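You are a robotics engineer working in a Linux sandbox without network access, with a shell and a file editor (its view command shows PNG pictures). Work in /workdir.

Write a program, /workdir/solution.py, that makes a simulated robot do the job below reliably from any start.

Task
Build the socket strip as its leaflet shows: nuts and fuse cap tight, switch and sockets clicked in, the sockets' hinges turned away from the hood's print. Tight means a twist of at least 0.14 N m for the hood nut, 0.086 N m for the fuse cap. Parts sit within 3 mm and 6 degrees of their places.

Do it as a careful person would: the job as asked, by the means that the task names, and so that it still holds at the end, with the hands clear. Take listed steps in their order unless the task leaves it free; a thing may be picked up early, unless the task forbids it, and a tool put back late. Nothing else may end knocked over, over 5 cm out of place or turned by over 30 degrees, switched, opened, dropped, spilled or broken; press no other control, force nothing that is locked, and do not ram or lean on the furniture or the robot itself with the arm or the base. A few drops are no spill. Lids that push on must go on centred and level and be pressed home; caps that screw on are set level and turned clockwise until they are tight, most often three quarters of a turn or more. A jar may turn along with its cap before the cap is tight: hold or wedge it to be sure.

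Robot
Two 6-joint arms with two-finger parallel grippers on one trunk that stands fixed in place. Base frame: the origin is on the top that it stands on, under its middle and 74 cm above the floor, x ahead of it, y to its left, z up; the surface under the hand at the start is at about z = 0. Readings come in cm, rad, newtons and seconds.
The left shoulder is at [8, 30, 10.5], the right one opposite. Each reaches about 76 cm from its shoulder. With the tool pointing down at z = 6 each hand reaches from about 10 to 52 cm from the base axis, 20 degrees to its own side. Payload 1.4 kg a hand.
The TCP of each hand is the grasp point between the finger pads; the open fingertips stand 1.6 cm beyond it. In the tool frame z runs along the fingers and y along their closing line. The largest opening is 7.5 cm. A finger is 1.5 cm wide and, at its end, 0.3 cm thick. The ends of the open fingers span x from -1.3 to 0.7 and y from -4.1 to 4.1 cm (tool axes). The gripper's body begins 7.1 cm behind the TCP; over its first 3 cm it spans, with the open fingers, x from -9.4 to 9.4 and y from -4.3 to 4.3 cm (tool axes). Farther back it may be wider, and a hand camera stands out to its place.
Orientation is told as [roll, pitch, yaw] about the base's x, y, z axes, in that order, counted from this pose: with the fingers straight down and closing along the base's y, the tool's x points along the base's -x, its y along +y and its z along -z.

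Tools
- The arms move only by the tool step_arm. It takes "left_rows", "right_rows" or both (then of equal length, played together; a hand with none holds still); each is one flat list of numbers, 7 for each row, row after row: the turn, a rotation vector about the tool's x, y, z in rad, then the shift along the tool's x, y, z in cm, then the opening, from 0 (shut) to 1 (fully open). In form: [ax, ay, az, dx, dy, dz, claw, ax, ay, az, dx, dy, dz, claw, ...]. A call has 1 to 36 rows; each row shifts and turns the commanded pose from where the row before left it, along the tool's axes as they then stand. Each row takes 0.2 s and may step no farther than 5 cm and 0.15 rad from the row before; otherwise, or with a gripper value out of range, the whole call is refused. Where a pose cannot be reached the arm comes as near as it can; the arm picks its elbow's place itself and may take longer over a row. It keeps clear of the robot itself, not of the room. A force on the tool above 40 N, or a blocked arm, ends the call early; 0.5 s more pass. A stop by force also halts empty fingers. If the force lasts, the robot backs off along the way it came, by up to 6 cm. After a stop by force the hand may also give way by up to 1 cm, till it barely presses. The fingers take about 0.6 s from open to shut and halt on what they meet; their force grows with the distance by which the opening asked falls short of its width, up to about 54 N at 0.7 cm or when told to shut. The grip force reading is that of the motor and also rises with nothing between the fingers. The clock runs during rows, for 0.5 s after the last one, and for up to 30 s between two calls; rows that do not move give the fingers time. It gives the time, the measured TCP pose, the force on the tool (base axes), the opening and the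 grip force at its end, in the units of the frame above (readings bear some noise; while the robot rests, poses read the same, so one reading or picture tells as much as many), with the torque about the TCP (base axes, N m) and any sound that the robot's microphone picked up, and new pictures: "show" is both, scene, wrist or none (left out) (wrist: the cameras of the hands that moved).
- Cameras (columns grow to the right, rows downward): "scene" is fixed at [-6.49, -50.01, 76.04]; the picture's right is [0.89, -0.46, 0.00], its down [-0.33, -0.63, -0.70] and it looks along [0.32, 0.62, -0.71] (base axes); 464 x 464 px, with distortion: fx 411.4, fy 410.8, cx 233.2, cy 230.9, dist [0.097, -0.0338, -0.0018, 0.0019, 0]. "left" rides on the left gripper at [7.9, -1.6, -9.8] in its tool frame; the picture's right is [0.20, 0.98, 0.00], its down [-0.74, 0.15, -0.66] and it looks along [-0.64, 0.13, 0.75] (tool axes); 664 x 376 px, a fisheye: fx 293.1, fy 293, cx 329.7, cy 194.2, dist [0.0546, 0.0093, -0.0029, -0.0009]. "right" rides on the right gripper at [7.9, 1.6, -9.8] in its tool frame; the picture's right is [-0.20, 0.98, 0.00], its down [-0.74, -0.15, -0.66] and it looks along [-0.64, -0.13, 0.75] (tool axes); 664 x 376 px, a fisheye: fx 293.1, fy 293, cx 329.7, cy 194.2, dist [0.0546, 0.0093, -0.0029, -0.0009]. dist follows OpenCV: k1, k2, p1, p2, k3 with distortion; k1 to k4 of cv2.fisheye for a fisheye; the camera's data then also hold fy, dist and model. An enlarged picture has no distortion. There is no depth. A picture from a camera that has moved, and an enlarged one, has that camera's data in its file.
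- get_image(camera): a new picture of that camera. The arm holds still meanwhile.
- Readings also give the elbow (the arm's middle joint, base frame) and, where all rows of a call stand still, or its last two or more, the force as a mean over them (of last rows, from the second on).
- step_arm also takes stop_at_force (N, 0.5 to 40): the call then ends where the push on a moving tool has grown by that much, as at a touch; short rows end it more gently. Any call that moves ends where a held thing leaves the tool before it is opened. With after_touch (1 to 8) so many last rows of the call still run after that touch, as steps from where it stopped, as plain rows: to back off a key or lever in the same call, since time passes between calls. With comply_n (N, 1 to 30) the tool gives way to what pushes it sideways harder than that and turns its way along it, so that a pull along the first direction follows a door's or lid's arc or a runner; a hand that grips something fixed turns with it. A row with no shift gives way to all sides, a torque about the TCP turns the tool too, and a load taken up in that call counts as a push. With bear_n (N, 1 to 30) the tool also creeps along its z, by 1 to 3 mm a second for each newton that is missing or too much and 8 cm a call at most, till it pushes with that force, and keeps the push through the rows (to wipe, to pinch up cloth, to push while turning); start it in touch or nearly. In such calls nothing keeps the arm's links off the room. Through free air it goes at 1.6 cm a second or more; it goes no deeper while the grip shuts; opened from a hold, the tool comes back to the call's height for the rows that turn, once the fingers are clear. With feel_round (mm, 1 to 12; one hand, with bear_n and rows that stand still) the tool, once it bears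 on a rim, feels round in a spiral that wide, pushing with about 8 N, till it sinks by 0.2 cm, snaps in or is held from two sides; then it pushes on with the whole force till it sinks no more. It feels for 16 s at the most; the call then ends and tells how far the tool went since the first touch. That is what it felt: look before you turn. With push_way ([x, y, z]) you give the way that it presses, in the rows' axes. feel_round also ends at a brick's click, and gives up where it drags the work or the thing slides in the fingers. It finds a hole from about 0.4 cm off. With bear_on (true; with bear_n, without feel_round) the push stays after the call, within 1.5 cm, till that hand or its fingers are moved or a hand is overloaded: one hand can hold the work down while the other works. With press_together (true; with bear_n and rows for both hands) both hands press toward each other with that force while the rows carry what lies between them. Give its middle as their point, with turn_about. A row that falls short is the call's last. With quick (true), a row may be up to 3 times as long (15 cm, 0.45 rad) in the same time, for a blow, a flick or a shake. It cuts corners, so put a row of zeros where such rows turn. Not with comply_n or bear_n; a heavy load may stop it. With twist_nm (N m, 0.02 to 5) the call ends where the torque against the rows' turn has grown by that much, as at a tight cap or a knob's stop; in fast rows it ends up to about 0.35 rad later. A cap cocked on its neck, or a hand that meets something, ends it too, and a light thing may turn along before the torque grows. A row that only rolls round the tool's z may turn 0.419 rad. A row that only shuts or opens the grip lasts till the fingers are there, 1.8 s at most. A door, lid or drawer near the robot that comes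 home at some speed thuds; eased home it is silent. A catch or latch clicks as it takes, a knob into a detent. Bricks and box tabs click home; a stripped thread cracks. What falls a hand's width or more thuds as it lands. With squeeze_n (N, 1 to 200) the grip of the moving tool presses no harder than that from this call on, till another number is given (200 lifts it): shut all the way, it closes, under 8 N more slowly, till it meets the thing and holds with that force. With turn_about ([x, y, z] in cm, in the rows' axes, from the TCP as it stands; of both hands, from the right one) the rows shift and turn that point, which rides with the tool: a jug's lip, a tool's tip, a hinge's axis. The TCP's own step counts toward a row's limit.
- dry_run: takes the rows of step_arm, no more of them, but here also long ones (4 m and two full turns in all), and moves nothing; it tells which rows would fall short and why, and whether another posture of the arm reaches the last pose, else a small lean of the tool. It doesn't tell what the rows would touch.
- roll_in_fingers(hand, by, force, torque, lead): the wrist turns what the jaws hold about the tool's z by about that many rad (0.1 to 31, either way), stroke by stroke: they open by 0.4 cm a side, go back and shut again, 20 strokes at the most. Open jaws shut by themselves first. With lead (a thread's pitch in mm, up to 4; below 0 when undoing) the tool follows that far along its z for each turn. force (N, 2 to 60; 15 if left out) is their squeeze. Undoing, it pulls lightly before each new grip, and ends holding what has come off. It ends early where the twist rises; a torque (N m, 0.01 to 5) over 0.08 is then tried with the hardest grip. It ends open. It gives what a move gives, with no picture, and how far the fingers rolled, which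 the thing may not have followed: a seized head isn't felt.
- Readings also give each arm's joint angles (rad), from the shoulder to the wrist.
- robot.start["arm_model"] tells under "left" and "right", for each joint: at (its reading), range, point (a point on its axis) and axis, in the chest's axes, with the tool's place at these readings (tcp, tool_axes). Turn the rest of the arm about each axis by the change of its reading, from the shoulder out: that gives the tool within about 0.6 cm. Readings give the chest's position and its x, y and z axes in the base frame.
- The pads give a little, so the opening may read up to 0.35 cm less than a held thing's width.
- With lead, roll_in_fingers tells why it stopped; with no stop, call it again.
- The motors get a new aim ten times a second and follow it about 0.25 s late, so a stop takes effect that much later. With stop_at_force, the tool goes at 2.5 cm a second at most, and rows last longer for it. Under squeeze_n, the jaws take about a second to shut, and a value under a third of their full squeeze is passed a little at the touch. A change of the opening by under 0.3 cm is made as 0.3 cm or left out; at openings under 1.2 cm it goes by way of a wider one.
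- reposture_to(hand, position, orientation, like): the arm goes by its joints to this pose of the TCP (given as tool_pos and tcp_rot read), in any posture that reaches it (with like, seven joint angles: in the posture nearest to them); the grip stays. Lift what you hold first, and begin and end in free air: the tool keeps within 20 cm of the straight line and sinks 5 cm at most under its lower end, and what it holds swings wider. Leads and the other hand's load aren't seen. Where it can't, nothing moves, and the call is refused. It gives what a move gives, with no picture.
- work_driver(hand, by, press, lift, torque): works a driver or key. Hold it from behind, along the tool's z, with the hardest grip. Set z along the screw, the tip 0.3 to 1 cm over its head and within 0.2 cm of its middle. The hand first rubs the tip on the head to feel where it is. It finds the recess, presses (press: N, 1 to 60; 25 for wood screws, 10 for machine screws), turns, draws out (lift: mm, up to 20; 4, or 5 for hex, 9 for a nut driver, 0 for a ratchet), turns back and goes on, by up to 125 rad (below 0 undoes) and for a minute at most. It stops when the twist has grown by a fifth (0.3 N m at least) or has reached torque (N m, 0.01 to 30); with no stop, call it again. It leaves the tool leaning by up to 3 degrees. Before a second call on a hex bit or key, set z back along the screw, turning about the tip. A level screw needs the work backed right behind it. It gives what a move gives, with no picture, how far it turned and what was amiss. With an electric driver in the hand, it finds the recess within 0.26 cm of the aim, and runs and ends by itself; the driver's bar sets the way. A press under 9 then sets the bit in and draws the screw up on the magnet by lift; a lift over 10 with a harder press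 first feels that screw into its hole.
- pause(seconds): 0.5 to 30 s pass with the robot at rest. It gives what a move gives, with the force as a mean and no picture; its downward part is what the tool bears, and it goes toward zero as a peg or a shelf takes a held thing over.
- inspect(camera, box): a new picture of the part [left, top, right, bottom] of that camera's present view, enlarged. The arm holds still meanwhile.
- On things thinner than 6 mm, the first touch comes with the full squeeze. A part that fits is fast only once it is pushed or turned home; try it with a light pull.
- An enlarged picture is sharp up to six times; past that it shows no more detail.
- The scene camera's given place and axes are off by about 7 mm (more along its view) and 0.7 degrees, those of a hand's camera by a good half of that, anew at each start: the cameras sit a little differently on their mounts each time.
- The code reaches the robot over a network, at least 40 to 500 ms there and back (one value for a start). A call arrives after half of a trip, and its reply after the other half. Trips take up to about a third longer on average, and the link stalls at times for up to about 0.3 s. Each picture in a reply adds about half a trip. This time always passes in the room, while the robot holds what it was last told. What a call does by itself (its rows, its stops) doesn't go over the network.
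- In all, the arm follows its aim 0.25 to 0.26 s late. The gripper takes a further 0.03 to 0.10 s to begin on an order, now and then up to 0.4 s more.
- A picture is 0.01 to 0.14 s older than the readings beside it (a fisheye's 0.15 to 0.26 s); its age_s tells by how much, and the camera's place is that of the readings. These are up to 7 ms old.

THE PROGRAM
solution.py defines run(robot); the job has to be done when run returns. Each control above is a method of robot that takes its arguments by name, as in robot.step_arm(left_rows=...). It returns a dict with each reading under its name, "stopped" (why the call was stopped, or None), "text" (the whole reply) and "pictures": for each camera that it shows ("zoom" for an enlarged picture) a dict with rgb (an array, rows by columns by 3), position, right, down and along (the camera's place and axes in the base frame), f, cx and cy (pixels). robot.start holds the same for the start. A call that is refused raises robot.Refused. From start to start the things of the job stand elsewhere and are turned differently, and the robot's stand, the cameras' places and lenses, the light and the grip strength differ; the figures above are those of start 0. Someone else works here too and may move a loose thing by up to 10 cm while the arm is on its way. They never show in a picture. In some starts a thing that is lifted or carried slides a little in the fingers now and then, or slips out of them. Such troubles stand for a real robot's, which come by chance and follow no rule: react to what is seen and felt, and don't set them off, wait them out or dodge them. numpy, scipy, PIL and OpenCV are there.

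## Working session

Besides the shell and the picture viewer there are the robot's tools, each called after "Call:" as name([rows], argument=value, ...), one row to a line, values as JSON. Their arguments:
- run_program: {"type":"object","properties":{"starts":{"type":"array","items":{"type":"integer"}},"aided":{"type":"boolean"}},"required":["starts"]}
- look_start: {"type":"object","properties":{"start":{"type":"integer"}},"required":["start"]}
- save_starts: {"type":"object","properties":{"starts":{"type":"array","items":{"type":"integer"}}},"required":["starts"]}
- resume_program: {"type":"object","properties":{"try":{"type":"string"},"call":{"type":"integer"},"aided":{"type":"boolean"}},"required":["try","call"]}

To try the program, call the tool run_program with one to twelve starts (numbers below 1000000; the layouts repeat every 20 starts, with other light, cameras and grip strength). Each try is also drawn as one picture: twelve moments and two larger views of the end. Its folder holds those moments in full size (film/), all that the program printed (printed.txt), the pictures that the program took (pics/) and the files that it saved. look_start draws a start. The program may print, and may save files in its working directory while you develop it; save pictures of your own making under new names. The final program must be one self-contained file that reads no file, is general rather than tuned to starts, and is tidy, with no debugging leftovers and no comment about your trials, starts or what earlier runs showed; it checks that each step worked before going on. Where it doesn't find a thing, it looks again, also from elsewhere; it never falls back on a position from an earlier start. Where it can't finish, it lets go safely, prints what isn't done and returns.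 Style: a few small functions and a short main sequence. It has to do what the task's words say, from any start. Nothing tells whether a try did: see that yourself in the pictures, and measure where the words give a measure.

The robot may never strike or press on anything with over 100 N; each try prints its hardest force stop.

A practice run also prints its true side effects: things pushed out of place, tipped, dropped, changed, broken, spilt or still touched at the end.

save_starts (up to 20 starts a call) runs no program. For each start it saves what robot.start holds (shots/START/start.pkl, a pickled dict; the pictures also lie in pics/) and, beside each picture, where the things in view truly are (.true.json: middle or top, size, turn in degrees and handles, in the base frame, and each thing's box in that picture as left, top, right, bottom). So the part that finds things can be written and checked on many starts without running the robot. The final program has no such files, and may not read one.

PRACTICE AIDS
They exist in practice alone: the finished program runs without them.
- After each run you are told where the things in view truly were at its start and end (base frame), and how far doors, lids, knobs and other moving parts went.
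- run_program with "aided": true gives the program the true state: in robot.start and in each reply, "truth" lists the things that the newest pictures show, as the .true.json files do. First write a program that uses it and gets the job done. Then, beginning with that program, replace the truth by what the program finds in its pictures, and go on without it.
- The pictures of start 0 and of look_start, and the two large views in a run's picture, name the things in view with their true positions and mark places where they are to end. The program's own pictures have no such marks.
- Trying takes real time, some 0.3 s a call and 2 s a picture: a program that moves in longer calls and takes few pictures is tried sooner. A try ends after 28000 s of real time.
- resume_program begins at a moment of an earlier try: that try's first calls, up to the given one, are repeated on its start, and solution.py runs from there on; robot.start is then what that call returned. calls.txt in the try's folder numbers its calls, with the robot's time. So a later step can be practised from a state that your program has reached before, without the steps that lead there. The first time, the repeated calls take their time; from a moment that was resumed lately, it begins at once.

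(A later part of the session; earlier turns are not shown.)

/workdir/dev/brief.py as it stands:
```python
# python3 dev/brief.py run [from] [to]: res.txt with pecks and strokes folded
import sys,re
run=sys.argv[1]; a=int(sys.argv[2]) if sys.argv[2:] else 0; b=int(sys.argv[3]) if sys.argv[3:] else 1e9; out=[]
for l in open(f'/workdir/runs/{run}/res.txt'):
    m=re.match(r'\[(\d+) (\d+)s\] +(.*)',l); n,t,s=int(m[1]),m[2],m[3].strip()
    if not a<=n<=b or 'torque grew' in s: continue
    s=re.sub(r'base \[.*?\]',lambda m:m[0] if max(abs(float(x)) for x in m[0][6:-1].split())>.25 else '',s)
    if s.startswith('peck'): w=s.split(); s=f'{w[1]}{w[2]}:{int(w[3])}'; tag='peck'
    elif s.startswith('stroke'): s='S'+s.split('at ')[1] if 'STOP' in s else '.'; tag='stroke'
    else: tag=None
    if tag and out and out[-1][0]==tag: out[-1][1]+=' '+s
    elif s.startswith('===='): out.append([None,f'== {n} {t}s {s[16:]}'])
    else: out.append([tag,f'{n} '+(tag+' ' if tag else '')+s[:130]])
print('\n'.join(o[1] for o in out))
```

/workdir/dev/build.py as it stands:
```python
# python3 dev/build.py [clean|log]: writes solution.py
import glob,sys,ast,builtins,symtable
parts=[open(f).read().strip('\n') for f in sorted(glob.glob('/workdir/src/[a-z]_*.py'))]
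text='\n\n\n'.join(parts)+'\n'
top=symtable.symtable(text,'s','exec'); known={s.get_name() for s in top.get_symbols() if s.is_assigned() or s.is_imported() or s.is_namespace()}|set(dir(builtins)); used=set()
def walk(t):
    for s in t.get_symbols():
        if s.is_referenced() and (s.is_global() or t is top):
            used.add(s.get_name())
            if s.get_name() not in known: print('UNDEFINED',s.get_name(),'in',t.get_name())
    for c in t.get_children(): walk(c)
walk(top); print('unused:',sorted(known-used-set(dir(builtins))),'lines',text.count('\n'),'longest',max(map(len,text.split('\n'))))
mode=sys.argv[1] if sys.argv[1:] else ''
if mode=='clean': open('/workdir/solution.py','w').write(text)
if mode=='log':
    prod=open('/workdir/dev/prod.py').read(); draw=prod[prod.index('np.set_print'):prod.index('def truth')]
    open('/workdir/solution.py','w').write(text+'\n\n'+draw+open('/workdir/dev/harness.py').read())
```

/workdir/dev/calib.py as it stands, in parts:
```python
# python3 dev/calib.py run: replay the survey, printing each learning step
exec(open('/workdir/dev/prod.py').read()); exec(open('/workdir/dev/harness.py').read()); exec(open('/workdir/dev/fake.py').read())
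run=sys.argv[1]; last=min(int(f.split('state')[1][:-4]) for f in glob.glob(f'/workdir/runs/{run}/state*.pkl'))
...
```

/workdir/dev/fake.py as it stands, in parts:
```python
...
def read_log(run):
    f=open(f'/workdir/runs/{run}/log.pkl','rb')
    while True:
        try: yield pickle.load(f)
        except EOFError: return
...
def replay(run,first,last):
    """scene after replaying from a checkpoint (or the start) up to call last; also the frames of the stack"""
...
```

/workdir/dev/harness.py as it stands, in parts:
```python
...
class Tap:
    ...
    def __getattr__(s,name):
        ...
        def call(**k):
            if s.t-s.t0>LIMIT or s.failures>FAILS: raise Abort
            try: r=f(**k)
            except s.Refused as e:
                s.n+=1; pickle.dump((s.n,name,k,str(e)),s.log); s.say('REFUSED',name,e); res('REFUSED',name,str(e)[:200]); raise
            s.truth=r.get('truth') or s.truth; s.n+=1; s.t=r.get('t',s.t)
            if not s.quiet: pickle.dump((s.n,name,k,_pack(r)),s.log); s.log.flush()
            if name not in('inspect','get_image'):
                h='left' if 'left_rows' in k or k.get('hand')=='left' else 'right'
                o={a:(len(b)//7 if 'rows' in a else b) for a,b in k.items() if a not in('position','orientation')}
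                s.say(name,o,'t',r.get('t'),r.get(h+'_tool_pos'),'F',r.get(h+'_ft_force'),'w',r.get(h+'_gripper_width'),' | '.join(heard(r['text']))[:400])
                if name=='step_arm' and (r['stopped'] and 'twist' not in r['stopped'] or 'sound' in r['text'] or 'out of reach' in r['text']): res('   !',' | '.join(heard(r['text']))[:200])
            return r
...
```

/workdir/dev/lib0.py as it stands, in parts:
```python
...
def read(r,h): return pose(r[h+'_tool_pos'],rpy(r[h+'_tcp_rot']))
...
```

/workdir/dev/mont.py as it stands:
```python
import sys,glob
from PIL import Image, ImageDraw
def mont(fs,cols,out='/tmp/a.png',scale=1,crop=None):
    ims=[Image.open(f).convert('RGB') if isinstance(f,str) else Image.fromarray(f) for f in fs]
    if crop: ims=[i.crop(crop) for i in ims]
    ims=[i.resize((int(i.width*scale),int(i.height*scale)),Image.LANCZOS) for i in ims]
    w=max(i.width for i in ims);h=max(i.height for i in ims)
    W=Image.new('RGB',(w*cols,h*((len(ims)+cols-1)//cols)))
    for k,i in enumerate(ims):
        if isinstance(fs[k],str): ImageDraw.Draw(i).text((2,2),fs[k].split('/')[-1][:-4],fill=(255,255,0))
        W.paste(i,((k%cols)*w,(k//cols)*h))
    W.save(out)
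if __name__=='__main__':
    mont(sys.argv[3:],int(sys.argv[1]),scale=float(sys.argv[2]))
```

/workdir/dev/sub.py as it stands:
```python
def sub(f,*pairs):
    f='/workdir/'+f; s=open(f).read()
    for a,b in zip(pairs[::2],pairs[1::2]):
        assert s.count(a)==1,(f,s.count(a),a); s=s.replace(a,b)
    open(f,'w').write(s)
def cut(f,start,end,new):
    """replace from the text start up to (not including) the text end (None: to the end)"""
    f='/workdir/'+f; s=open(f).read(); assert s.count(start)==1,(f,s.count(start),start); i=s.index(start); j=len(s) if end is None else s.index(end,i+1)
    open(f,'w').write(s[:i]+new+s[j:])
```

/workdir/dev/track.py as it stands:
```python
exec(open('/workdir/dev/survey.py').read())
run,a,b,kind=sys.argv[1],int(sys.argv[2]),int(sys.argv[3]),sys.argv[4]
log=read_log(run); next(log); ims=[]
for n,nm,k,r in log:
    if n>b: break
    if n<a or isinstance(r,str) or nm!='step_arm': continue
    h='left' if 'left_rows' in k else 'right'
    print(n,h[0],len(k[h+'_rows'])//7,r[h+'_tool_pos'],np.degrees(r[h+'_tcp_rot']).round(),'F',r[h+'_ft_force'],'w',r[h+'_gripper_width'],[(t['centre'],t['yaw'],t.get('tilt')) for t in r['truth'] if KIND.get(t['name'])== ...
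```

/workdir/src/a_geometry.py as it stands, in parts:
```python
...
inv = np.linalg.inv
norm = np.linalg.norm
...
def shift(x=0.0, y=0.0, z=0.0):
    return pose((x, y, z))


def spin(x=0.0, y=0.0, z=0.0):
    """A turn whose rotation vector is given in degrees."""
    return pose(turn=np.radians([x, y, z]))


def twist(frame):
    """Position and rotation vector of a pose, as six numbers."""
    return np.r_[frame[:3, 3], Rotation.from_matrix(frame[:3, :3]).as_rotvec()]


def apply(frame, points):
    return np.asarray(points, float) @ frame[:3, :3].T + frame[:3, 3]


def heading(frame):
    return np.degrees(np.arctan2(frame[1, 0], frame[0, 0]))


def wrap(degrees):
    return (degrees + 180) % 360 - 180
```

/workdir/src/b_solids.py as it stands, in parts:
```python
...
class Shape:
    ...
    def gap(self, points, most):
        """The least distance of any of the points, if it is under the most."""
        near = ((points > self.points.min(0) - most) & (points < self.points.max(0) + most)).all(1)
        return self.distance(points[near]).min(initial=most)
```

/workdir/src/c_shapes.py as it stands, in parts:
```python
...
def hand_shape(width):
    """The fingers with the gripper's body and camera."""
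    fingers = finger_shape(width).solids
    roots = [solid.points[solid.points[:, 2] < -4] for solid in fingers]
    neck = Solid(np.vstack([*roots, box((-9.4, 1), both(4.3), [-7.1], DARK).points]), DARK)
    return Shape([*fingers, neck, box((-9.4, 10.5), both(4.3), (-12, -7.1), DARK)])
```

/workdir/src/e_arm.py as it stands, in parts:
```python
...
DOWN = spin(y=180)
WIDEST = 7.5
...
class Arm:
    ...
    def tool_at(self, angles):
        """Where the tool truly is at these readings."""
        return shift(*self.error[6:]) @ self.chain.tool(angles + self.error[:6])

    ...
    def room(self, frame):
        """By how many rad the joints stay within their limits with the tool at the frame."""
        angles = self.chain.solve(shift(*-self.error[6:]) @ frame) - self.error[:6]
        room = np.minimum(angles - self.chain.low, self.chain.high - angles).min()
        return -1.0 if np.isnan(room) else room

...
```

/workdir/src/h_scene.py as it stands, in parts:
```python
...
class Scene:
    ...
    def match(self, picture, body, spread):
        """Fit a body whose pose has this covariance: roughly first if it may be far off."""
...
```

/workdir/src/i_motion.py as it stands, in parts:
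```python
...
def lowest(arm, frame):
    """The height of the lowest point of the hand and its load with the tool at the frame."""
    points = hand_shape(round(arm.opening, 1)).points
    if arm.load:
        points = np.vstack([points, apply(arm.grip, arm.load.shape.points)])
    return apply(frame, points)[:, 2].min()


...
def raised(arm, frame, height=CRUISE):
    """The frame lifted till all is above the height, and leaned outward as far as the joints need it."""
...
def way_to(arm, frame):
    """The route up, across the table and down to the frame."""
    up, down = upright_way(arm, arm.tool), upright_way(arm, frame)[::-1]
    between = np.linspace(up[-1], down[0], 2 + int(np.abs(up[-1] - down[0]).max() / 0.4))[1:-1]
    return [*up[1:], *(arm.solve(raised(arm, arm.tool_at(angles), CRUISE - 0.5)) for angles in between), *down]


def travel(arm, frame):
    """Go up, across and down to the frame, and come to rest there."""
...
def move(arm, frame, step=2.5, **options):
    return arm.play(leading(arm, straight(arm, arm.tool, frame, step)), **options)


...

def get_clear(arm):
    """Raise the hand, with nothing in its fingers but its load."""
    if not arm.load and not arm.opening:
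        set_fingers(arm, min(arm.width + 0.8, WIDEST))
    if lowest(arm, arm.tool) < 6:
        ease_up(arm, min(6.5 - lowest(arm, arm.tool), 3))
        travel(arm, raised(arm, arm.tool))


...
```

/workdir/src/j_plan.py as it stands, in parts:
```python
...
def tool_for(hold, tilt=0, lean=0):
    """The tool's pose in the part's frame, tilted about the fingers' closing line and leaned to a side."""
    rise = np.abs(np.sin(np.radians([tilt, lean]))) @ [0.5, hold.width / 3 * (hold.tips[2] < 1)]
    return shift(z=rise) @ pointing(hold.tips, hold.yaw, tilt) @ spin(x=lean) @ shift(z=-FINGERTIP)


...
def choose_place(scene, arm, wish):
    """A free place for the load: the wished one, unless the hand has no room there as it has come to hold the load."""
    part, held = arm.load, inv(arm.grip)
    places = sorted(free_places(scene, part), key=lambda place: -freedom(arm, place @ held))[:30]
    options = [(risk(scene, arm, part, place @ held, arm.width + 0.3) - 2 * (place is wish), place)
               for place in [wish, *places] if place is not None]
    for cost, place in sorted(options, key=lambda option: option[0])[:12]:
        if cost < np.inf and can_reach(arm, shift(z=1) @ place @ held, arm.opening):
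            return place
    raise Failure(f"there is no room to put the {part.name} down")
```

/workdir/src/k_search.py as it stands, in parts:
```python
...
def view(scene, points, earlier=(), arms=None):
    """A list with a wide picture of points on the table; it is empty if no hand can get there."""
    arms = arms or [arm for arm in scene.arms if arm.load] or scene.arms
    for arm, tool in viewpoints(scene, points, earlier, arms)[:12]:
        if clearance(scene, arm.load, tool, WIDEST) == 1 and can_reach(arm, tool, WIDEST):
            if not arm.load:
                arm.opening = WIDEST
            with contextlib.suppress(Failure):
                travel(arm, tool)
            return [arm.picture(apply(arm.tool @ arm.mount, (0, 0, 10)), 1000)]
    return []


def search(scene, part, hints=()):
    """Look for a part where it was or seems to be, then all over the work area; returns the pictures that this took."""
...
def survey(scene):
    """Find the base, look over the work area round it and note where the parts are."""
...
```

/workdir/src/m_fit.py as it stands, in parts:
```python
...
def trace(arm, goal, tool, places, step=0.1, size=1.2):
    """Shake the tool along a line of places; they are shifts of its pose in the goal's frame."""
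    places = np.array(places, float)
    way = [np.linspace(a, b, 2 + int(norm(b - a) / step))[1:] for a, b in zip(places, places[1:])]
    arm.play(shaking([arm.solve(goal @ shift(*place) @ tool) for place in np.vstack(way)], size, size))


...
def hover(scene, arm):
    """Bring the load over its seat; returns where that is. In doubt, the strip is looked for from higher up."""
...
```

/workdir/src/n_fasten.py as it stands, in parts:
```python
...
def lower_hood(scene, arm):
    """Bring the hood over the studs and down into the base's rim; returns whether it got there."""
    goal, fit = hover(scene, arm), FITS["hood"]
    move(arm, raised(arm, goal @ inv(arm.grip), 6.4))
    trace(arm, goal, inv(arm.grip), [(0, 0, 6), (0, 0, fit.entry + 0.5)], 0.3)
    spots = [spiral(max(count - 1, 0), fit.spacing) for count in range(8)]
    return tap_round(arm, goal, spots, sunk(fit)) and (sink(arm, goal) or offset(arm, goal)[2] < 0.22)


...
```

```bash
cd /workdir; export OMP_NUM_THREADS=1; python3 - <<'E'
exec(open('/workdir/dev/sub.py').read())
sub('src/j_plan.py','for cost, place in sorted(options, key=lambda option: option[0])[:12]:','for cost, place in sorted(options, key=lambda option: option[0]):')
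sub('src/n_fasten.py','    move(arm, raised(arm, goal @ inv(arm.grip), 6.4))\n','    travel(arm, raised(arm, goal @ inv(arm.grip), 6.4))\n')
E
python3 dev/build.py; cat > /tmp/t7.py <<'E'
exec(open('/workdir/dev/prod.py').read()); exec(open('/workdir/dev/harness.py').read()); exec(open('/workdir/dev/fake.py').read())
import sys
def lower_hood(scene,arm):
    goal=hover(scene,arm); end=raised(arm, goal @ inv(arm.grip), 6.4)
    for a in way_to(arm,end):
        f=arm.tool_at(a); h=inv(goal)@f@arm.grip
        print('  ',h[:3,3].round(1),np.degrees(twist(h)[3:]).round(1),'low',round(lowest(arm,f),2),'room',round(arm.room(f),3))
    raise Done
for run,a in (('050_start373',200),('050_start360',191),('050_start379',293),('050_start372',185)):
    print(run); replay(run,a,a+30)
E
python3 /tmp/t7.py
```

```text
unused: ['_', 'run'] lines 2123 longest 130
050_start373
   [ 2.  -7.9  7.2] [-0.9 -0.1 -0.6] low 7.5 room 0.26
   [ 0.  -0.   7.1] [-0. -0.  0.] low 7.5 room 0.337
   [ 0. -0.  6.] [-0. -0.  0.] low 6.4 room 0.381
050_start360
   [-0.1 -8.   7.3] [-0.3  1.2 -0.1] low 7.38 room 0.246
   [-0.1 -8.   7.5] [-0.3  1.2 -0.1] low 7.5 room 0.241
   [ 0.  -0.   7.2] [-0.  0. -0.] low 7.5 room 0.221
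   [ 0.  -0.   6.1] [-0.  0. -0.] low 6.4 room 0.264
050_start379
   [-0.2 -8.1  7.1] [-0.2  1.2 -0.1] low 7.1 room 0.274
   [-0.2 -8.1  7.5] [-0.2  1.2 -0.1] low 7.5 room 0.258
   [ 0.  -0.   7.1] [-0. -0.  0.] low 7.5 room 0.255
   [ 0. -0.  6.] [-0. -0.  0.] low 6.4 room 0.298
050_start372
   [-0.1  8.1  7.5] [ 0.3 -1.   1.5] low 7.5 room 0.305
   [-0.  -0.   7.4] [ 0. -0. -0.] low 7.5 room 0.383
   [-0.  -0.   6.3] [ 0. -0. -0.] low 6.4 room 0.427
```

```bash
cd /workdir; export OMP_NUM_THREADS=1; cat > /tmp/moves.py <<'E'
exec(open('/workdir/dev/survey.py').read())
import glob,re,sys
for d in sorted(glob.glob('/workdir/runs/%s_*'%sys.argv[1])):
    run=d.split('/')[-1]
    res={}
    for l in open(d+'/res.txt'):
        m=re.match(r'\[(\d+) \d+s\]\s*(.*)',l)
        if m: res.setdefault(int(m.group(1)),m.group(2)[:22])
    cps=[(int(re.match(r'\[(\d+)',l).group(1)),l.split('CHECKPOINT')[1].strip()) for l in open(d+'/res.txt') if 'CHECKPOINT' in l]
    log=read_log(run); next(log); last=None; out=[]
    for n,nm,k,r in log:
        if isinstance(r,str) or 'truth' not in r: continue
        b=[t for t in r['truth'] if t['name']=='strip base']
        if not b: continue
        now=(np.array(b[0]['centre']),b[0]['yaw'],n)
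        if last is not None:
            dd=norm(now[0]-last[0]); dy=abs(wrap(now[1]-last[1]))
            if dd>0.45 or dy>2.5:
                part=[c for m,c in cps if m<n][-1:] 
                out.append(f"{last[2]}-{n} {part[0] if part else ''} {dd:.1f}/{dy:.0f} ({res.get(n,'')})")
        last=now
    print(run[-3:],'; '.join(out))
E
timeout 570 python3 /tmp/moves.py 050;  timeout 570 python3 /tmp/moves.py 049
```

```text
360 312-313 nut 0.5/3 (! stopped in row 30 (l); 500-501 cap 0.9/3 (! stopped in row 4 (le)
361 
362 306-307 nut 1.2/5 (! stopped in row 4 (le); 425-426 fuse 0.8/2 ()
364 
365 176-177 hood 1.9/0 ()
367 191-192 hood 1.7/0 ()
368 
369 
371 
372 
373 201-202 hood 1.8/0 (); 212-213 hood 2.7/0 (); 235-236 hood 1.3/4 (); 592-593 cap 0.6/2 (! stopped in row 4 (le)
379 
343 407-408 nut 0.4/3 (! stopped in row 4 (le)
346 224-225 hood 0.6/2 (); 527-528 cap 0.7/3 (! stopped in row 4 (le)
348 547-548 cap 0.8/3 (! stopped in row 4 (le)
349 
350 
352 
353 195-196 hood 1.9/0 ()
354 498-499 cap 0.6/2 (! stopped in row 4 (le)
355 
356 
357 
358 
```

```bash
cd /workdir; export OMP_NUM_THREADS=1; for x in "050_start365 172 178" "050_start367 187 193" "049_start353 191 197"; do set -- $x; python3 dev/track.py $1 $2 $3 base | cut -c1-150; done; cat > /tmp/t8.py <<'E'
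exec(open('/workdir/dev/prod.py').read()); exec(open('/workdir/dev/harness.py').read()); exec(open('/workdir/dev/fake.py').read())
_way=way_to
def reach_for(scene, part, grip, least):
    arm=grip.arm; tool=tool_for(grip.hold, grip.tilt, grip.lean); arm.opening=grip.gape
    r=[arm.read]+way_to(arm,raised(grip.arm, part.frame @ tool, apply(part.frame, part.shape.points)[:, 2].max() + 1))
    for a,b in zip(r,r[1:]):
        for q in np.linspace(a,b,3)[:-1]:
            f=arm.tool_at(q); hand=hand_shape(7.4); s=scene.strip
            print('  ',f[:3,3].round(1),round(heading(f@DOWN)),round(s.shape.gap(apply(inv(s.frame)@f,hand.wire),5),2),round(hand.gap(apply(inv(f)@s.frame,s.shape.points),5),2))
    raise Done
replay('050_start373',200,230)
E
python3 /tmp/t8.py
```

```text
172 l 1 [32.69, 18.32, 2.77] [ 0. -1. -8.] F [-0.6, 0.1, 0.0] w 1.71 [([32.1, 12.3, 2.9], -95.0, 0)]
173 l 1 [32.69, 18.32, 2.77] [ 0. -1. -8.] F [-0.1, -0.4, -0.2] w 2.49 [([32.1, 12.4, 2.9], -95.0, 0)]
174 l 6 [32.51, 18.44, 3.77] [ 1. -0. -8.] F [1.0, -1.0, -1.1] w 2.49 [([32.1, 12.4, 2.9], -95.0, 0)]
177 l 21 [45.49, 10.42, 7.29] [  1.  -0. -88.] F [1.3, -0.9, 1.0] w 7.39 [([32.2, 14.3, 2.9], -95.0, 0)]
187 l 1 [32.83, 19.21, 2.45] [ 1.  1. -5.] F [-0.9, -0.2, 1.2] w 1.7 [([32.0, 13.1, 2.9], -96.0, 0)]
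188 l 1 [32.82, 19.22, 2.47] [ 1.  1. -5.] F [-1.0, 0.1, 0.2] w 2.51 [([32.0, 13.4, 2.9], -96.0, 0)]
189 l 7 [32.61, 19.3, 3.87] [ 1.  2. -5.] F [-1.6, 1.5, -1.7] w 2.51 [([32.0, 13.4, 2.9], -96.0, 0)]
192 l 21 [44.05, 11.29, 6.96] [  0.   0. -88.] F [2.0, -1.2, 0.7] w 7.43 [([32.2, 15.1, 2.9], -96.0, 0)]
191 l 1 [32.25, 36.12, 2.87] [ 3. -3.  7.] F [-0.5, 0.3, -0.8] w 1.7 [([32.7, 29.7, 2.9], -86.0, 0)]
192 l 1 [32.25, 36.1, 2.87] [ 3. -3.  7.] F [-0.5, 0.4, -0.1] w 2.51 [([32.7, 29.7, 2.9], -86.0, 0)]
193 l 5 [31.98, 36.05, 3.77] [ 3. -2.  6.] F [-0.5, -1.2, -1.0] w 2.51 [([32.7, 29.7, 2.9], -86.0, 0)]
196 l 24 [43.07, 30.8, 6.22] [-2. -2. 96.] F [-0.2, 1.0, 1.6] w 7.4 [([32.5, 31.6, 2.9], -86.0, 0)]
   [32.3 36.3  3.9] 3 -0.25 -0.23
   [32.3 36.3  4.6] 3 -0.25 -0.24
   [32.3 36.3  5.4] 3 -0.25 -0.23
   [32.3 36.3  6.1] 3 -0.25 -0.18
   [32.3 36.3  6.9] 3 0.31 0.3
   [32.3 36.3  7.6] 3 1.06 1.04
   [32.3 36.3  8.4] 3 1.81 1.79
   [32.3 36.3  8.8] 3 2.21 2.19
   [32.3 36.3  9.2] 3 2.61 2.59
   [33.1 35.4  9.2] 12 2.64 2.64
   [33.9 34.6  9.2] 21 2.66 2.67
   [34.8 33.8  9.2] 30 2.66 2.69
   [35.8 33.   9.3] 38 2.69 3.02
   [36.9 32.3  9.2] 47 3.65 4.08
   [38.  31.7  9.2] 56 4.55 5.0
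   [39.2 31.1  9.2] 65 5.0 5.0
   [40.4 30.6  9.2] 74 5.0 5.0
   [41.7 30.3  9.1] 83 5.0 5.0
   [43.  30.   9.1] 92 5.0 5.0
   [43.  30.   8.5] 92 5.0 5.0
   [43.  30.   7.9] 92 4.62 4.62
   [43.  30.   7.1] 92 3.87 4.07
```

```bash
cd /workdir; export OMP_NUM_THREADS=1; cat > /tmp/nut.py <<'E'
exec(open('/workdir/dev/survey.py').read())
import sys
run,a,b,name=sys.argv[1],int(sys.argv[2]),int(sys.argv[3]),sys.argv[4]
log=read_log(run); next(log)
for n,nm,k,r in log:
    if n>b: break
    if n<a or isinstance(r,str) or nm=='inspect': continue
    h='left' if 'left_rows' in k else 'right' if 'right_rows' in k else k['hand']
    base=[t for t in r['truth'] if t['name']=='strip base']; p=np.array(r[h+'_tool_pos'])
    nuts=sorted([t for t in r['truth'] if t['name']==name],key=lambda t:norm(np.array(t['centre'])-p))[:1]
    print(n,nm[:4],h[0],len(k.get(h+'_rows',[]))//7,'yaw %.1f'%np.degrees(r[h+'_tcp_rot'][2]),'z',p[2],'Fz',r[h+'_ft_force'][2],'Tz',r[h+'_ft_torque'][2],'w',r[h+'_gripper_width'],'base',base and base[0]['yaw'],'nut',nuts and (nuts[0]['yaw'],nuts[0]['centre'][2]),'rel',nuts and base and wrap(nuts[0]['yaw']-base[0]['yaw']),(r['stopped'] or '')[:60] if r.get('stopped') else '')
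E
python3 /tmp/nut.py 050_start362 290 312 "hood nut"; python3 /tmp/nut.py 050_start360 484 506 "fuse cap"; grep -h "stopped in row" runs/050_start362/res.txt | head -2
```

```text
290 step l 1 yaw -116.2 z 5.99 Fz -1.3 Tz 0.01 w 3.3 base -97.0 nut (-153.0, 4.8) rel -56.0 
292 step l 36 yaw 107.6 z 6.15 Fz -0.9 Tz -0.04 w 3.3 base -97.0 nut (-153.0, 4.8) rel -56.0 
293 step l 1 yaw 107.5 z 6.16 Fz 0.7 Tz 0.02 w 2.05 base -96.0 nut (-153.0, 4.8) rel -57.0 
294 step l 3 yaw 107.5 z 5.96 Fz 21.5 Tz 0.03 w 2.05 base -96.0 nut (-153.0, 4.8) rel -57.0 
295 step l 31 yaw -116.2 z 5.87 Fz 21.9 Tz 0.02 w 2.03 base -96.0 nut (-14.0, 4.7) rel 82.0 
296 step l 2 yaw -116.4 z 5.99 Fz 0.9 Tz 0.06 w 2.03 base -96.0 nut (-14.0, 4.7) rel 82.0 
297 step l 1 yaw -116.3 z 5.99 Fz 0.1 Tz -0.02 w 3.33 base -96.0 nut (-14.0, 4.7) rel 82.0 
298 step l 36 yaw 107.7 z 6.18 Fz 0.3 Tz -0.03 w 3.33 base -96.0 nut (-14.0, 4.7) rel 82.0 
299 step l 1 yaw 107.7 z 6.18 Fz -1.0 Tz 0.01 w 2.07 base -96.0 nut (-14.0, 4.7) rel 82.0 
300 step l 3 yaw 107.7 z 6.06 Fz 21.1 Tz 0.06 w 2.07 base -96.0 nut (-14.0, 4.7) rel 82.0 
301 step l 31 yaw -114.3 z 5.83 Fz 20.8 Tz 0.36 w 1.99 base -96.0 nut (140.0, 4.7) rel -124.0 
302 step l 2 yaw -114.2 z 5.87 Fz -0.1 Tz 0.09 w 1.99 base -97.0 nut (140.0, 4.7) rel -123.0 
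303 step l 1 yaw -114.3 z 5.92 Fz 0.0 Tz 0.03 w 3.39 base -96.0 nut (140.0, 4.7) rel -124.0 
304 step l 35 yaw 107.6 z 6.14 Fz 0.6 Tz 0.0 w 3.39 base -96.0 nut (140.0, 4.7) rel -124.0 
305 step l 1 yaw 107.6 z 6.14 Fz 0.0 Tz -0.04 w 2.01 base -97.0 nut (140.0, 4.7) rel -123.0 
306 step l 3 yaw 107.5 z 6.02 Fz 21.2 Tz -0.04 w 2.01 base -97.0 nut (140.0, 4.7) rel -123.0 
307 step l 31 yaw 102.9 z 6.05 Fz 1.8 Tz -0.11 w 1.99 base -92.0 nut (141.0, 4.7) rel -127.0 stopped in row 4 (left hand): the torque grew by the amount 
308 repo r 0 yaw -17.5 z 21.36 Fz 0.8 Tz -0.02 w 2.84 base -92.0 nut (-101.0, 0.6) rel -9.0 
309 repo l 0 yaw 102.7 z 6.08 Fz 0.2 Tz 0.01 w 1.99 base -92.0 nut (141.0, 4.7) rel -127.0 
310 step l 1 yaw 102.7 z 6.08 Fz 0.4 Tz 0.03 w 1.99 base -92.0 nut (141.0, 4.7) rel -127.0 
311 step l 1 yaw 102.8 z 6.08 Fz 0.4 Tz 0.0 w 3.39 base -92.0 nut (141.0, 4.7) rel -127.0 
484 step l 1 yaw -135.6 z 6.33 Fz 1.4 Tz 0.04 w 3.17 base -85.0 nut (180.0, 5.3) rel -95.0 
485 step l 36 yaw 88.5 z 6.8 Fz 0.7 Tz -0.04 w 3.17 base -85.0 nut (180.0, 5.3) rel -95.0 
486 step l 1 yaw 88.4 z 6.8 Fz -0.1 Tz 0.0 w 1.89 base -85.0 nut (180.0, 5.3) rel -95.0 
487 step l 3 yaw 88.5 z 6.5 Fz 20.4 Tz -0.07 w 1.89 base -85.0 nut (180.0, 5.3) rel -95.0 
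488 step l 31 yaw -135.8 z 6.1 Fz 20.8 Tz 0.09 w 1.89 base -85.0 nut (-44.0, 5.2) rel 41.0 
489 step l 2 yaw -135.9 z 6.36 Fz 3.6 Tz 0.01 w 1.89 base -85.0 nut (-44.0, 5.2) rel 41.0 
490 step l 1 yaw -135.9 z 6.27 Fz -0.3 Tz 0.02 w 3.19 base -85.0 nut (-44.0, 5.2) rel 41.0 
492 step l 36 yaw 88.4 z 6.74 Fz -0.2 Tz -0.01 w 3.19 base -85.0 nut (-44.0, 5.2) rel 41.0 
493 step l 1 yaw 88.4 z 6.74 Fz -0.5 Tz -0.03 w 1.87 base -85.0 nut (-44.0, 5.2) rel 41.0 
494 step l 3 yaw 88.5 z 6.47 Fz 20.9 Tz 0.04 w 1.87 base -85.0 nut (-44.0, 5.2) rel 41.0 
495 step l 31 yaw -134.2 z 6.08 Fz 19.3 Tz 0.2 w 1.87 base -85.0 nut (92.0, 5.1) rel 177.0 
496 step l 2 yaw -134.4 z 6.32 Fz 1.8 Tz -0.02 w 1.87 base -85.0 nut (92.0, 5.1) rel 177.0 
497 step l 1 yaw -134.4 z 6.31 Fz 0.2 Tz -0.01 w 3.17 base -85.0 nut (92.0, 5.1) rel 177.0 
498 step l 35 yaw 88.4 z 6.77 Fz 0.2 Tz -0.02 w 3.17 base -85.0 nut (92.0, 5.1) rel 177.0 
499 step l 1 yaw 88.5 z 6.78 Fz 0.0 Tz -0.01 w 1.82 base -85.0 nut (92.0, 5.1) rel 177.0 
500 step l 3 yaw 88.5 z 6.53 Fz 21.4 Tz 0.0 w 1.82 base -85.0 nut (92.0, 5.1) rel 177.0 
501 step l 31 yaw 85.3 z 6.75 Fz 2.5 Tz -0.12 w 1.82 base -82.0 nut (88.0, 5.1) rel 170.0 stopped in row 4 (left hand): the torque grew by the amount 
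502 repo r 0 yaw -15.6 z 21.02 Fz 0.1 Tz 0.0 w 7.51 base -82.0 nut (88.0, 5.1) rel 170.0 
503 repo l 0 yaw 85.2 z 6.76 Fz 1.0 Tz -0.04 w 1.82 base -82.0 nut (89.0, 5.1) rel 171.0 
504 step l 1 yaw 85.2 z 6.76 Fz -0.3 Tz -0.02 w 1.82 base -82.0 nut (89.0, 5.1) rel 171.0 
505 step l 1 yaw 85.3 z 6.76 Fz -0.7 Tz -0.02 w 3.11 base -82.0 nut (89.0, 5.1) rel 171.0 
[307 711s]    ! stopped in row 4 (left hand): the torque grew by the amount asked; the commanded pose is now the measured one
[316 724s]    ! stopped in row 7 (left hand): the torque grew by the amount asked; the commanded pose is now the measured one
```

```bash
cd /workdir; export OMP_NUM_THREADS=1; cat > /tmp/back.py <<'E'
exec(open('/workdir/dev/survey.py').read())
import glob,sys
for d in sorted(glob.glob('/workdir/runs/%s_*'%sys.argv[1])):
    run=d.split('/')[-1]; log=read_log(run); next(log); tr={}; stops={}
    for n,nm,k,r in log:
        if isinstance(r,str) or 'truth' not in r: continue
        b=[t for t in r['truth'] if t['name']=='strip base']
        if not b: continue
        B=shift(*b[0]['centre'][:2])@spin(z=b[0]['yaw'])
        for t in r['truth']:
            if t['name'] in('hood nut','fuse cap'):
                x,y,z=apply(inv(B),t['centre'])
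                if abs(y)<.5 and 4.4<z<(4.76 if t['name']=='hood nut' else 5.16) and abs(x)<15:
                    key=(t['name'][5:],round(x/4)); tr.setdefault(key,[]).append((n,t['yaw']-b[0]['yaw']))
                    if nm=='step_arm' and r.get('stopped') and 'torque' in r['stopped']:
                        h='left' if 'left_rows' in k else 'right'
                        if norm(np.subtract(r[h+'_tool_pos'],t['centre'])[:2])<2: stops.setdefault(key,[]).append((n,t['yaw']-b[0]['yaw']))
    print(run[-3:],'  '.join(f"{k[0]}{k[1]:+d}: stops {[int(wrap(a-stops[k][0][1])) for _,a in stops[k]]} end {wrap(v[-1][1]-stops[k][0][1]):.0f}" for k,v in tr.items() if k in stops))
E
timeout 570 python3 /tmp/back.py 050; grep -n "opening = \|opening=" src/*.py
```

```text
360 nut-3: stops [0, -2] end -2  nut+3: stops [0, -2] end -3  cap-2: stops [0, -3] end -3
361 nut-3: stops [0, -1] end -1  nut+4: stops [0] end 0  nut+3: stops [0] end 1  cap-2: stops [0, -2] end -2
362 nut-3: stops [0, 0] end 0  nut+4: stops [0, -5] end -5  cap-2: stops [0, -1] end -1
364 nut-3: stops [0, -2] end -2  nut+4: stops [0] end 0  nut+3: stops [0] end 0  cap-2: stops [0, -3] end -3
365 nut-3: stops [0, -2] end -1  nut+3: stops [0, -1] end 0  cap-2: stops [0, -12] end -12
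367 nut-3: stops [0, 0] end 0  cap-2: stops [0, -3] end -4
368 nut-3: stops [0, -3] end -3  nut+4: stops [0, -2] end -2  cap-2: stops [0, -2] end -2
369 nut-3: stops [0, -2] end -2  nut+4: stops [0, -1] end -2  cap-2: stops [0, -2] end -2
371 nut-3: stops [0, 0] end 0  nut+4: stops [0, -8] end -8  cap-2: stops [0, -1] end -1
372 nut-3: stops [0, -10] end -10  nut+4: stops [0, -5] end -5  cap-2: stops [0, -11] end -12
373 nut-3: stops [0, -2] end -1  nut+4: stops [0] end -3  nut+3: stops [0] end 0  cap-2: stops [0, -4] end -4
379 nut-3: stops [0, -2] end -2  nut+4: stops [0, -1] end -1  cap-2: stops [0, -3] end -3
src/i_motion.py:115:    arm.opening = opening
src/k_search.py:33:                arm.opening = WIDEST
src/l_work.py:46:    grip.arm.opening = grip.gape
src/n_fasten.py:25:    arm.opening = 3.5
src/n_fasten.py:58:        arm.opening = 1.3
src/n_fasten.py:160:    arm.opening = width + 1.2
```

```bash
cd /workdir; export OMP_NUM_THREADS=1; python3 - <<'E'
exec(open('/workdir/dev/sub.py').read())
sub('src/i_motion.py','''def get_clear(arm):''','''def open_on_way(arm, opening):
    """Set the opening for the way to come; fingers that are among things rise before they spread."""
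    if opening > arm.opening + 0.7 and lowest(arm, arm.tool) < 6:
        travel(arm, raised(arm, arm.tool))
    arm.opening = opening


def get_clear(arm):''')
sub('src/k_search.py','''            if not arm.load:
                arm.opening = WIDEST
            with contextlib.suppress(Failure):
                travel(arm, tool)
''','''            with contextlib.suppress(Failure):
                open_on_way(arm, arm.opening if arm.load else WIDEST)
                travel(arm, tool)
''')
sub('src/l_work.py','''    grip.arm.opening = grip.gape
''','''    open_on_way(grip.arm, grip.gape)
''')
E
python3 dev/build.py; python3 dev/mock.py 5 2>&1 | tail -2; cat > /tmp/moves2.py <<'E'
exec(open('/workdir/dev/survey.py').read())
import glob,re,sys
# things on the table that move or turn while no hand holds them
for d in sorted(glob.glob('/workdir/runs/%s_*'%sys.argv[1])):
    run=d.split('/')[-1]
    cps=[(int(re.match(r'\[(\d+)',l).group(1)),l.split('CHECKPOINT')[1].strip()) for l in open(d+'/res.txt') if 'CHECKPOINT' in l]
    log=read_log(run); next(log); prev=None; out=[]
    for n,nm,k,r in log:
        if isinstance(r,str) or 'truth' not in r or nm!='step_arm': continue
        T=r['truth']; h='left' if 'left_rows' in k else 'right'
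        if prev:
            pT,pr,pn=prev
            for t in T:
                if 'lid' in t['name'] or t['name']=='strip base' or t['centre'][2]>2.3: continue
                same=[p for p in pT if p['name']==t['name']]
                if not same or len(same)!=len([p for p in T if p['name']==t['name']]): continue
                p=min(same,key=lambda p:norm(np.subtract(p['centre'],t['centre']))); dd=norm(np.subtract(p['centre'],t['centre'])[:2]); dy=abs(wrap(p['yaw']-t['yaw']))
                base=[b for b in T if b['name']=='strip base']
                if base and abs(apply(inv(shift(*base[0]['centre'][:2])@spin(z=base[0]['yaw'])),t['centre'])[1])<3.3 and norm(np.subtract(base[0]['centre'],t['centre']))<18: continue
                held=r[h+'_grip_force']>5 or pr[h+'_grip_force']>5
                if p['centre'][2]<2.3 and (dd>0.5 or dy>8) and dd<12 and not (held and norm(np.subtract(t['centre'],r[h+'_tool_pos'])[:2])<4):
                    part=[c for m,c in cps if m<n][-1:]
                    out.append(f"{n} {part[0] if part else ''}: {t['name'].split()[-1]} {dd:.1f}/{dy:.0f}")
        prev=T,r,n
    print(run[-3:],'; '.join(out))
E
timeout 570 python3 /tmp/moves2.py 050; timeout 570 python3 /tmp/moves2.py 049
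```

```text
unused: ['_', 'run'] lines 2129 longest 130
1258.1999999999987 {'step': 459, 'inspect': 94, 'dry': 31}
360 
361 227 nut: nut 7.8/64
362 
364 
365 133 gland: gland 9.9/22
367 
368 189 block: block 9.2/11
369 
371 240 nut: nut 9.4/3
372 170 block: hood 4.0/2
373 
379 
343 
346 
348 242 hood: hood 7.2/4
349 
350 
352 
353 
354 
355 
356 585 socket: socket 7.5/10
357 158 block: block 1.0/0; 159 block: block 0.7/0
358 
```

```bash
cd /workdir; export OMP_NUM_THREADS=1; python3 dev/brief.py 050_start372 150 186 | cut -c1-170; python3 dev/track.py 050_start372 162 176 hood | cut -c1-150; python3 dev/brief.py 049_start357 150 170 | cut -c1-170;  python3 dev/track.py 049_start357 154 163 block | cut -c1-150
```

```text
151 pick gland (17.1 50.7 0.0|-29) left cost 0.6 yaw 180 tilt 0 lean 0 to (35.4 14.2 2.1|107)
156 grip off (+10 +2 -5|-0.1 +0.9 +0.1) w 2.64
159 sight (+34 +9 +267|-0.1 -0.2 +1.1)  w 2.64
161 peck +6+8:103
162 sight (-7 -4 +90|-0.0 +0.4 -0.1)  w 2.64
163 peck -5-16:44 -5-16:-2
168 seating (-5 -3 +2|-0.1 -0.7 +0.0) 
== 168 357s block
171 pick block (30.2 51.0 0.0|32) left cost 0.7 yaw 0 tilt 0 lean 0 to (32.7 22.8 0.8|-73)
176 grip off (+30 +5 -16|+0.9 +0.6 +0.1) w 3.72
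178 sight (-6 +6 +151|+0.4 -1.7 +0.8)  w 3.72
180 peck -5-1:-21
181 sight (+13 +2 -19|-0.2 +0.1 +0.0)  w 3.72
185 seating (+7 -1 -13|-0.7 -0.5 -0.3) 
== 185 395s hood
163 l 13 [35.16, 10.86, 3.18] [  2.  -6. -74.] F [0.0, -0.4, -0.3] w 2.64 [([43.3, 31.5, 1.9], -90.0, 0)]
164 l 13 [35.16, 10.86, 2.71] [  2.  -6. -74.] F [-0.2, -0.4, 2.4] w 2.64 [([43.3, 31.5, 1.9], -90.0, 0)]
165 l 1 [35.15, 10.89, 2.73] [  2.  -6. -74.] F [1.1, -0.8, 0.9] w 2.64 [([43.3, 31.5, 1.9], -90.0, 0)]
166 l 1 [35.14, 10.89, 2.72] [  2.  -6. -74.] F [-1.5, 0.5, -0.4] w 3.42 [([43.3, 31.5, 1.9], -90.0, 0)]
167 l 9 [35.1, 11.02, 4.89] [  1.  -6. -74.] F [-1.2, 1.2, -1.8] w 3.42 [([43.3, 31.5, 1.9], -90.0, 0)]
170 l 27 [30.09, 53.29, 3.99] [-1. -8. 31.] F [-0.1, -0.8, 0.5] w 5.22 [([47.3, 32.1, 1.9], -88.0, 0)]
172 l 1 [29.82, 53.24, 2.65] [-1. -7. 31.] F [1.9, 2.2, 1.8] w 5.22 [([47.3, 32.1, 1.9], -88.0, 0)]
173 l 1 [29.8, 53.25, 2.61] [-1. -7. 31.] F [1.3, 0.4, 0.9] w 5.22 [([47.3, 32.1, 1.9], -88.0, 0)]
174 l 1 [29.8, 53.23, 2.61] [-1. -7. 31.] F [1.2, 1.3, -0.1] w 3.72 [([47.3, 32.1, 1.9], -88.0, 0)]
175 l 10 [29.72, 53.03, 9.42] [-1. -6. 31.] F [0.6, -0.8, -2.0] w 3.72 [([47.3, 32.1, 1.9], -88.0, 0)]
153 seating (-7 -2 -1|+0.1 -0.8 -0.0) 
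== 153 367s block
157 pick block (25.6 14.7 0.0|-94) left cost 0.7 yaw 0 tilt 0 lean 0 to (34.1 28.0 0.8|90)
163 grip off (+38 +6 -20|+0.5 +0.0 +0.6) w 3.7
165 sight (-0 +20 +128|-0.1 -2.2 -0.8)  w 3.7
167 peck +10+10:-23
168 sight (+20 +8 -22|+0.5 +0.4 +0.0)  w 3.7
155 l 35 [24.14, 15.35, 3.82] [  1.  -1. -93.] F [-0.9, 0.6, 2.7] w 5.24 [([25.4, 15.2, 0.8], 86.0, 0)]
158 l 1 [25.46, 14.94, 2.72] [  1.  -0. -94.] F [-1.1, 0.6, 1.1] w 5.24 [([26.4, 15.0, 1.9], 86.0, 47)]
159 l 9 [25.27, 14.68, 2.44] [  1.  -0. -94.] F [1.1, 0.0, -1.0] w 5.24 [([25.7, 15.1, 0.8], 86.0, 0)]
160 l 1 [25.28, 14.71, 2.44] [  1.  -0. -93.] F [-0.4, -0.4, -0.5] w 5.24 [([25.7, 15.1, 0.8], 86.0, 0)]
161 l 1 [25.32, 14.76, 2.44] [  1.  -0. -93.] F [0.0, 0.5, 0.2] w 3.7 [([25.4, 15.0, 0.8], 87.0, 0)]
162 l 10 [25.33, 14.71, 9.45] [  1.   0. -93.] F [0.3, -0.3, -1.9] w 3.7 [([25.5, 15.0, 7.7], 87.0, 1)]
```

```bash
cd /workdir; cat > /tmp/off.py <<'E'
import re,glob,numpy as np
out=[]
for d in sorted(glob.glob('/workdir/runs/049_*')+glob.glob('/workdir/runs/050_*')):
    L=open(d+'/trace.txt').read().split('\n'); pos=lambda l:np.array(eval(re.search(r't [\d.]+ (\[.*?\])',l).group(1)))
    for i,l in enumerate(L):
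        if 'RES pick' in l:
            try:
                a=next(x for x in L[i::-1] if 'step_arm' in x); b=next(x for x in L[i:] if 'step_arm' in x)
                out.append((round(np.linalg.norm((pos(a)-pos(b))[:2]),2),round((pos(a)-pos(b))[2],1),d[-3:],l[:6],l.split()[3],re.search(r'tilt \S+',l).group(0)))
            except Exception as e: pass
o=np.array([x[0] for x in out]); print(len(o),np.percentile(o,[50,75,90,95]),(o>.5).mean(),(o>.7).mean())
for x in sorted(out)[-14:]: print(x)
E
python3 /tmp/off.py
```

```text
433 [0.3  0.44 0.61 0.75] 0.17551963048498845 0.05542725173210162
(np.float64(0.83), np.float64(2.5), '369', '[531] ', 'switch', 'tilt -20')
(np.float64(0.86), np.float64(2.4), '364', '[525] ', 'switch', 'tilt -30')
(np.float64(0.92), np.float64(3.2), '368', '[234] ', 'hood', 'tilt 0')
(np.float64(0.93), np.float64(2.9), '352', '[135] ', 'gland', 'tilt -20')
(np.float64(0.95), np.float64(2.0), '369', '[161] ', 'block', 'tilt -10')
(np.float64(0.98), np.float64(1.7), '349', '[316] ', 'nut', 'tilt -20')
(np.float64(1.0), np.float64(1.7), '346', '[455] ', 'fuse', 'tilt 0')
(np.float64(1.02), np.float64(2.6), '348', '[169] ', 'gland', 'tilt 0')
(np.float64(1.06), np.float64(3.0), '373', '[137] ', 'gland', 'tilt -20')
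(np.float64(1.21), np.float64(3.3), '371', '[212] ', 'hood', 'tilt 0')
(np.float64(1.34), np.float64(3.6), '372', '[670] ', 'socket', 'tilt 20')
(np.float64(1.38), np.float64(1.1), '357', '[157] ', 'block', 'tilt 0')
(np.float64(1.4), np.float64(2.8), '353', '[143] ', 'gland', 'tilt -30')
(np.float64(1.51), np.float64(3.3), '352', '[691] ', 'socket', 'tilt 20')
```

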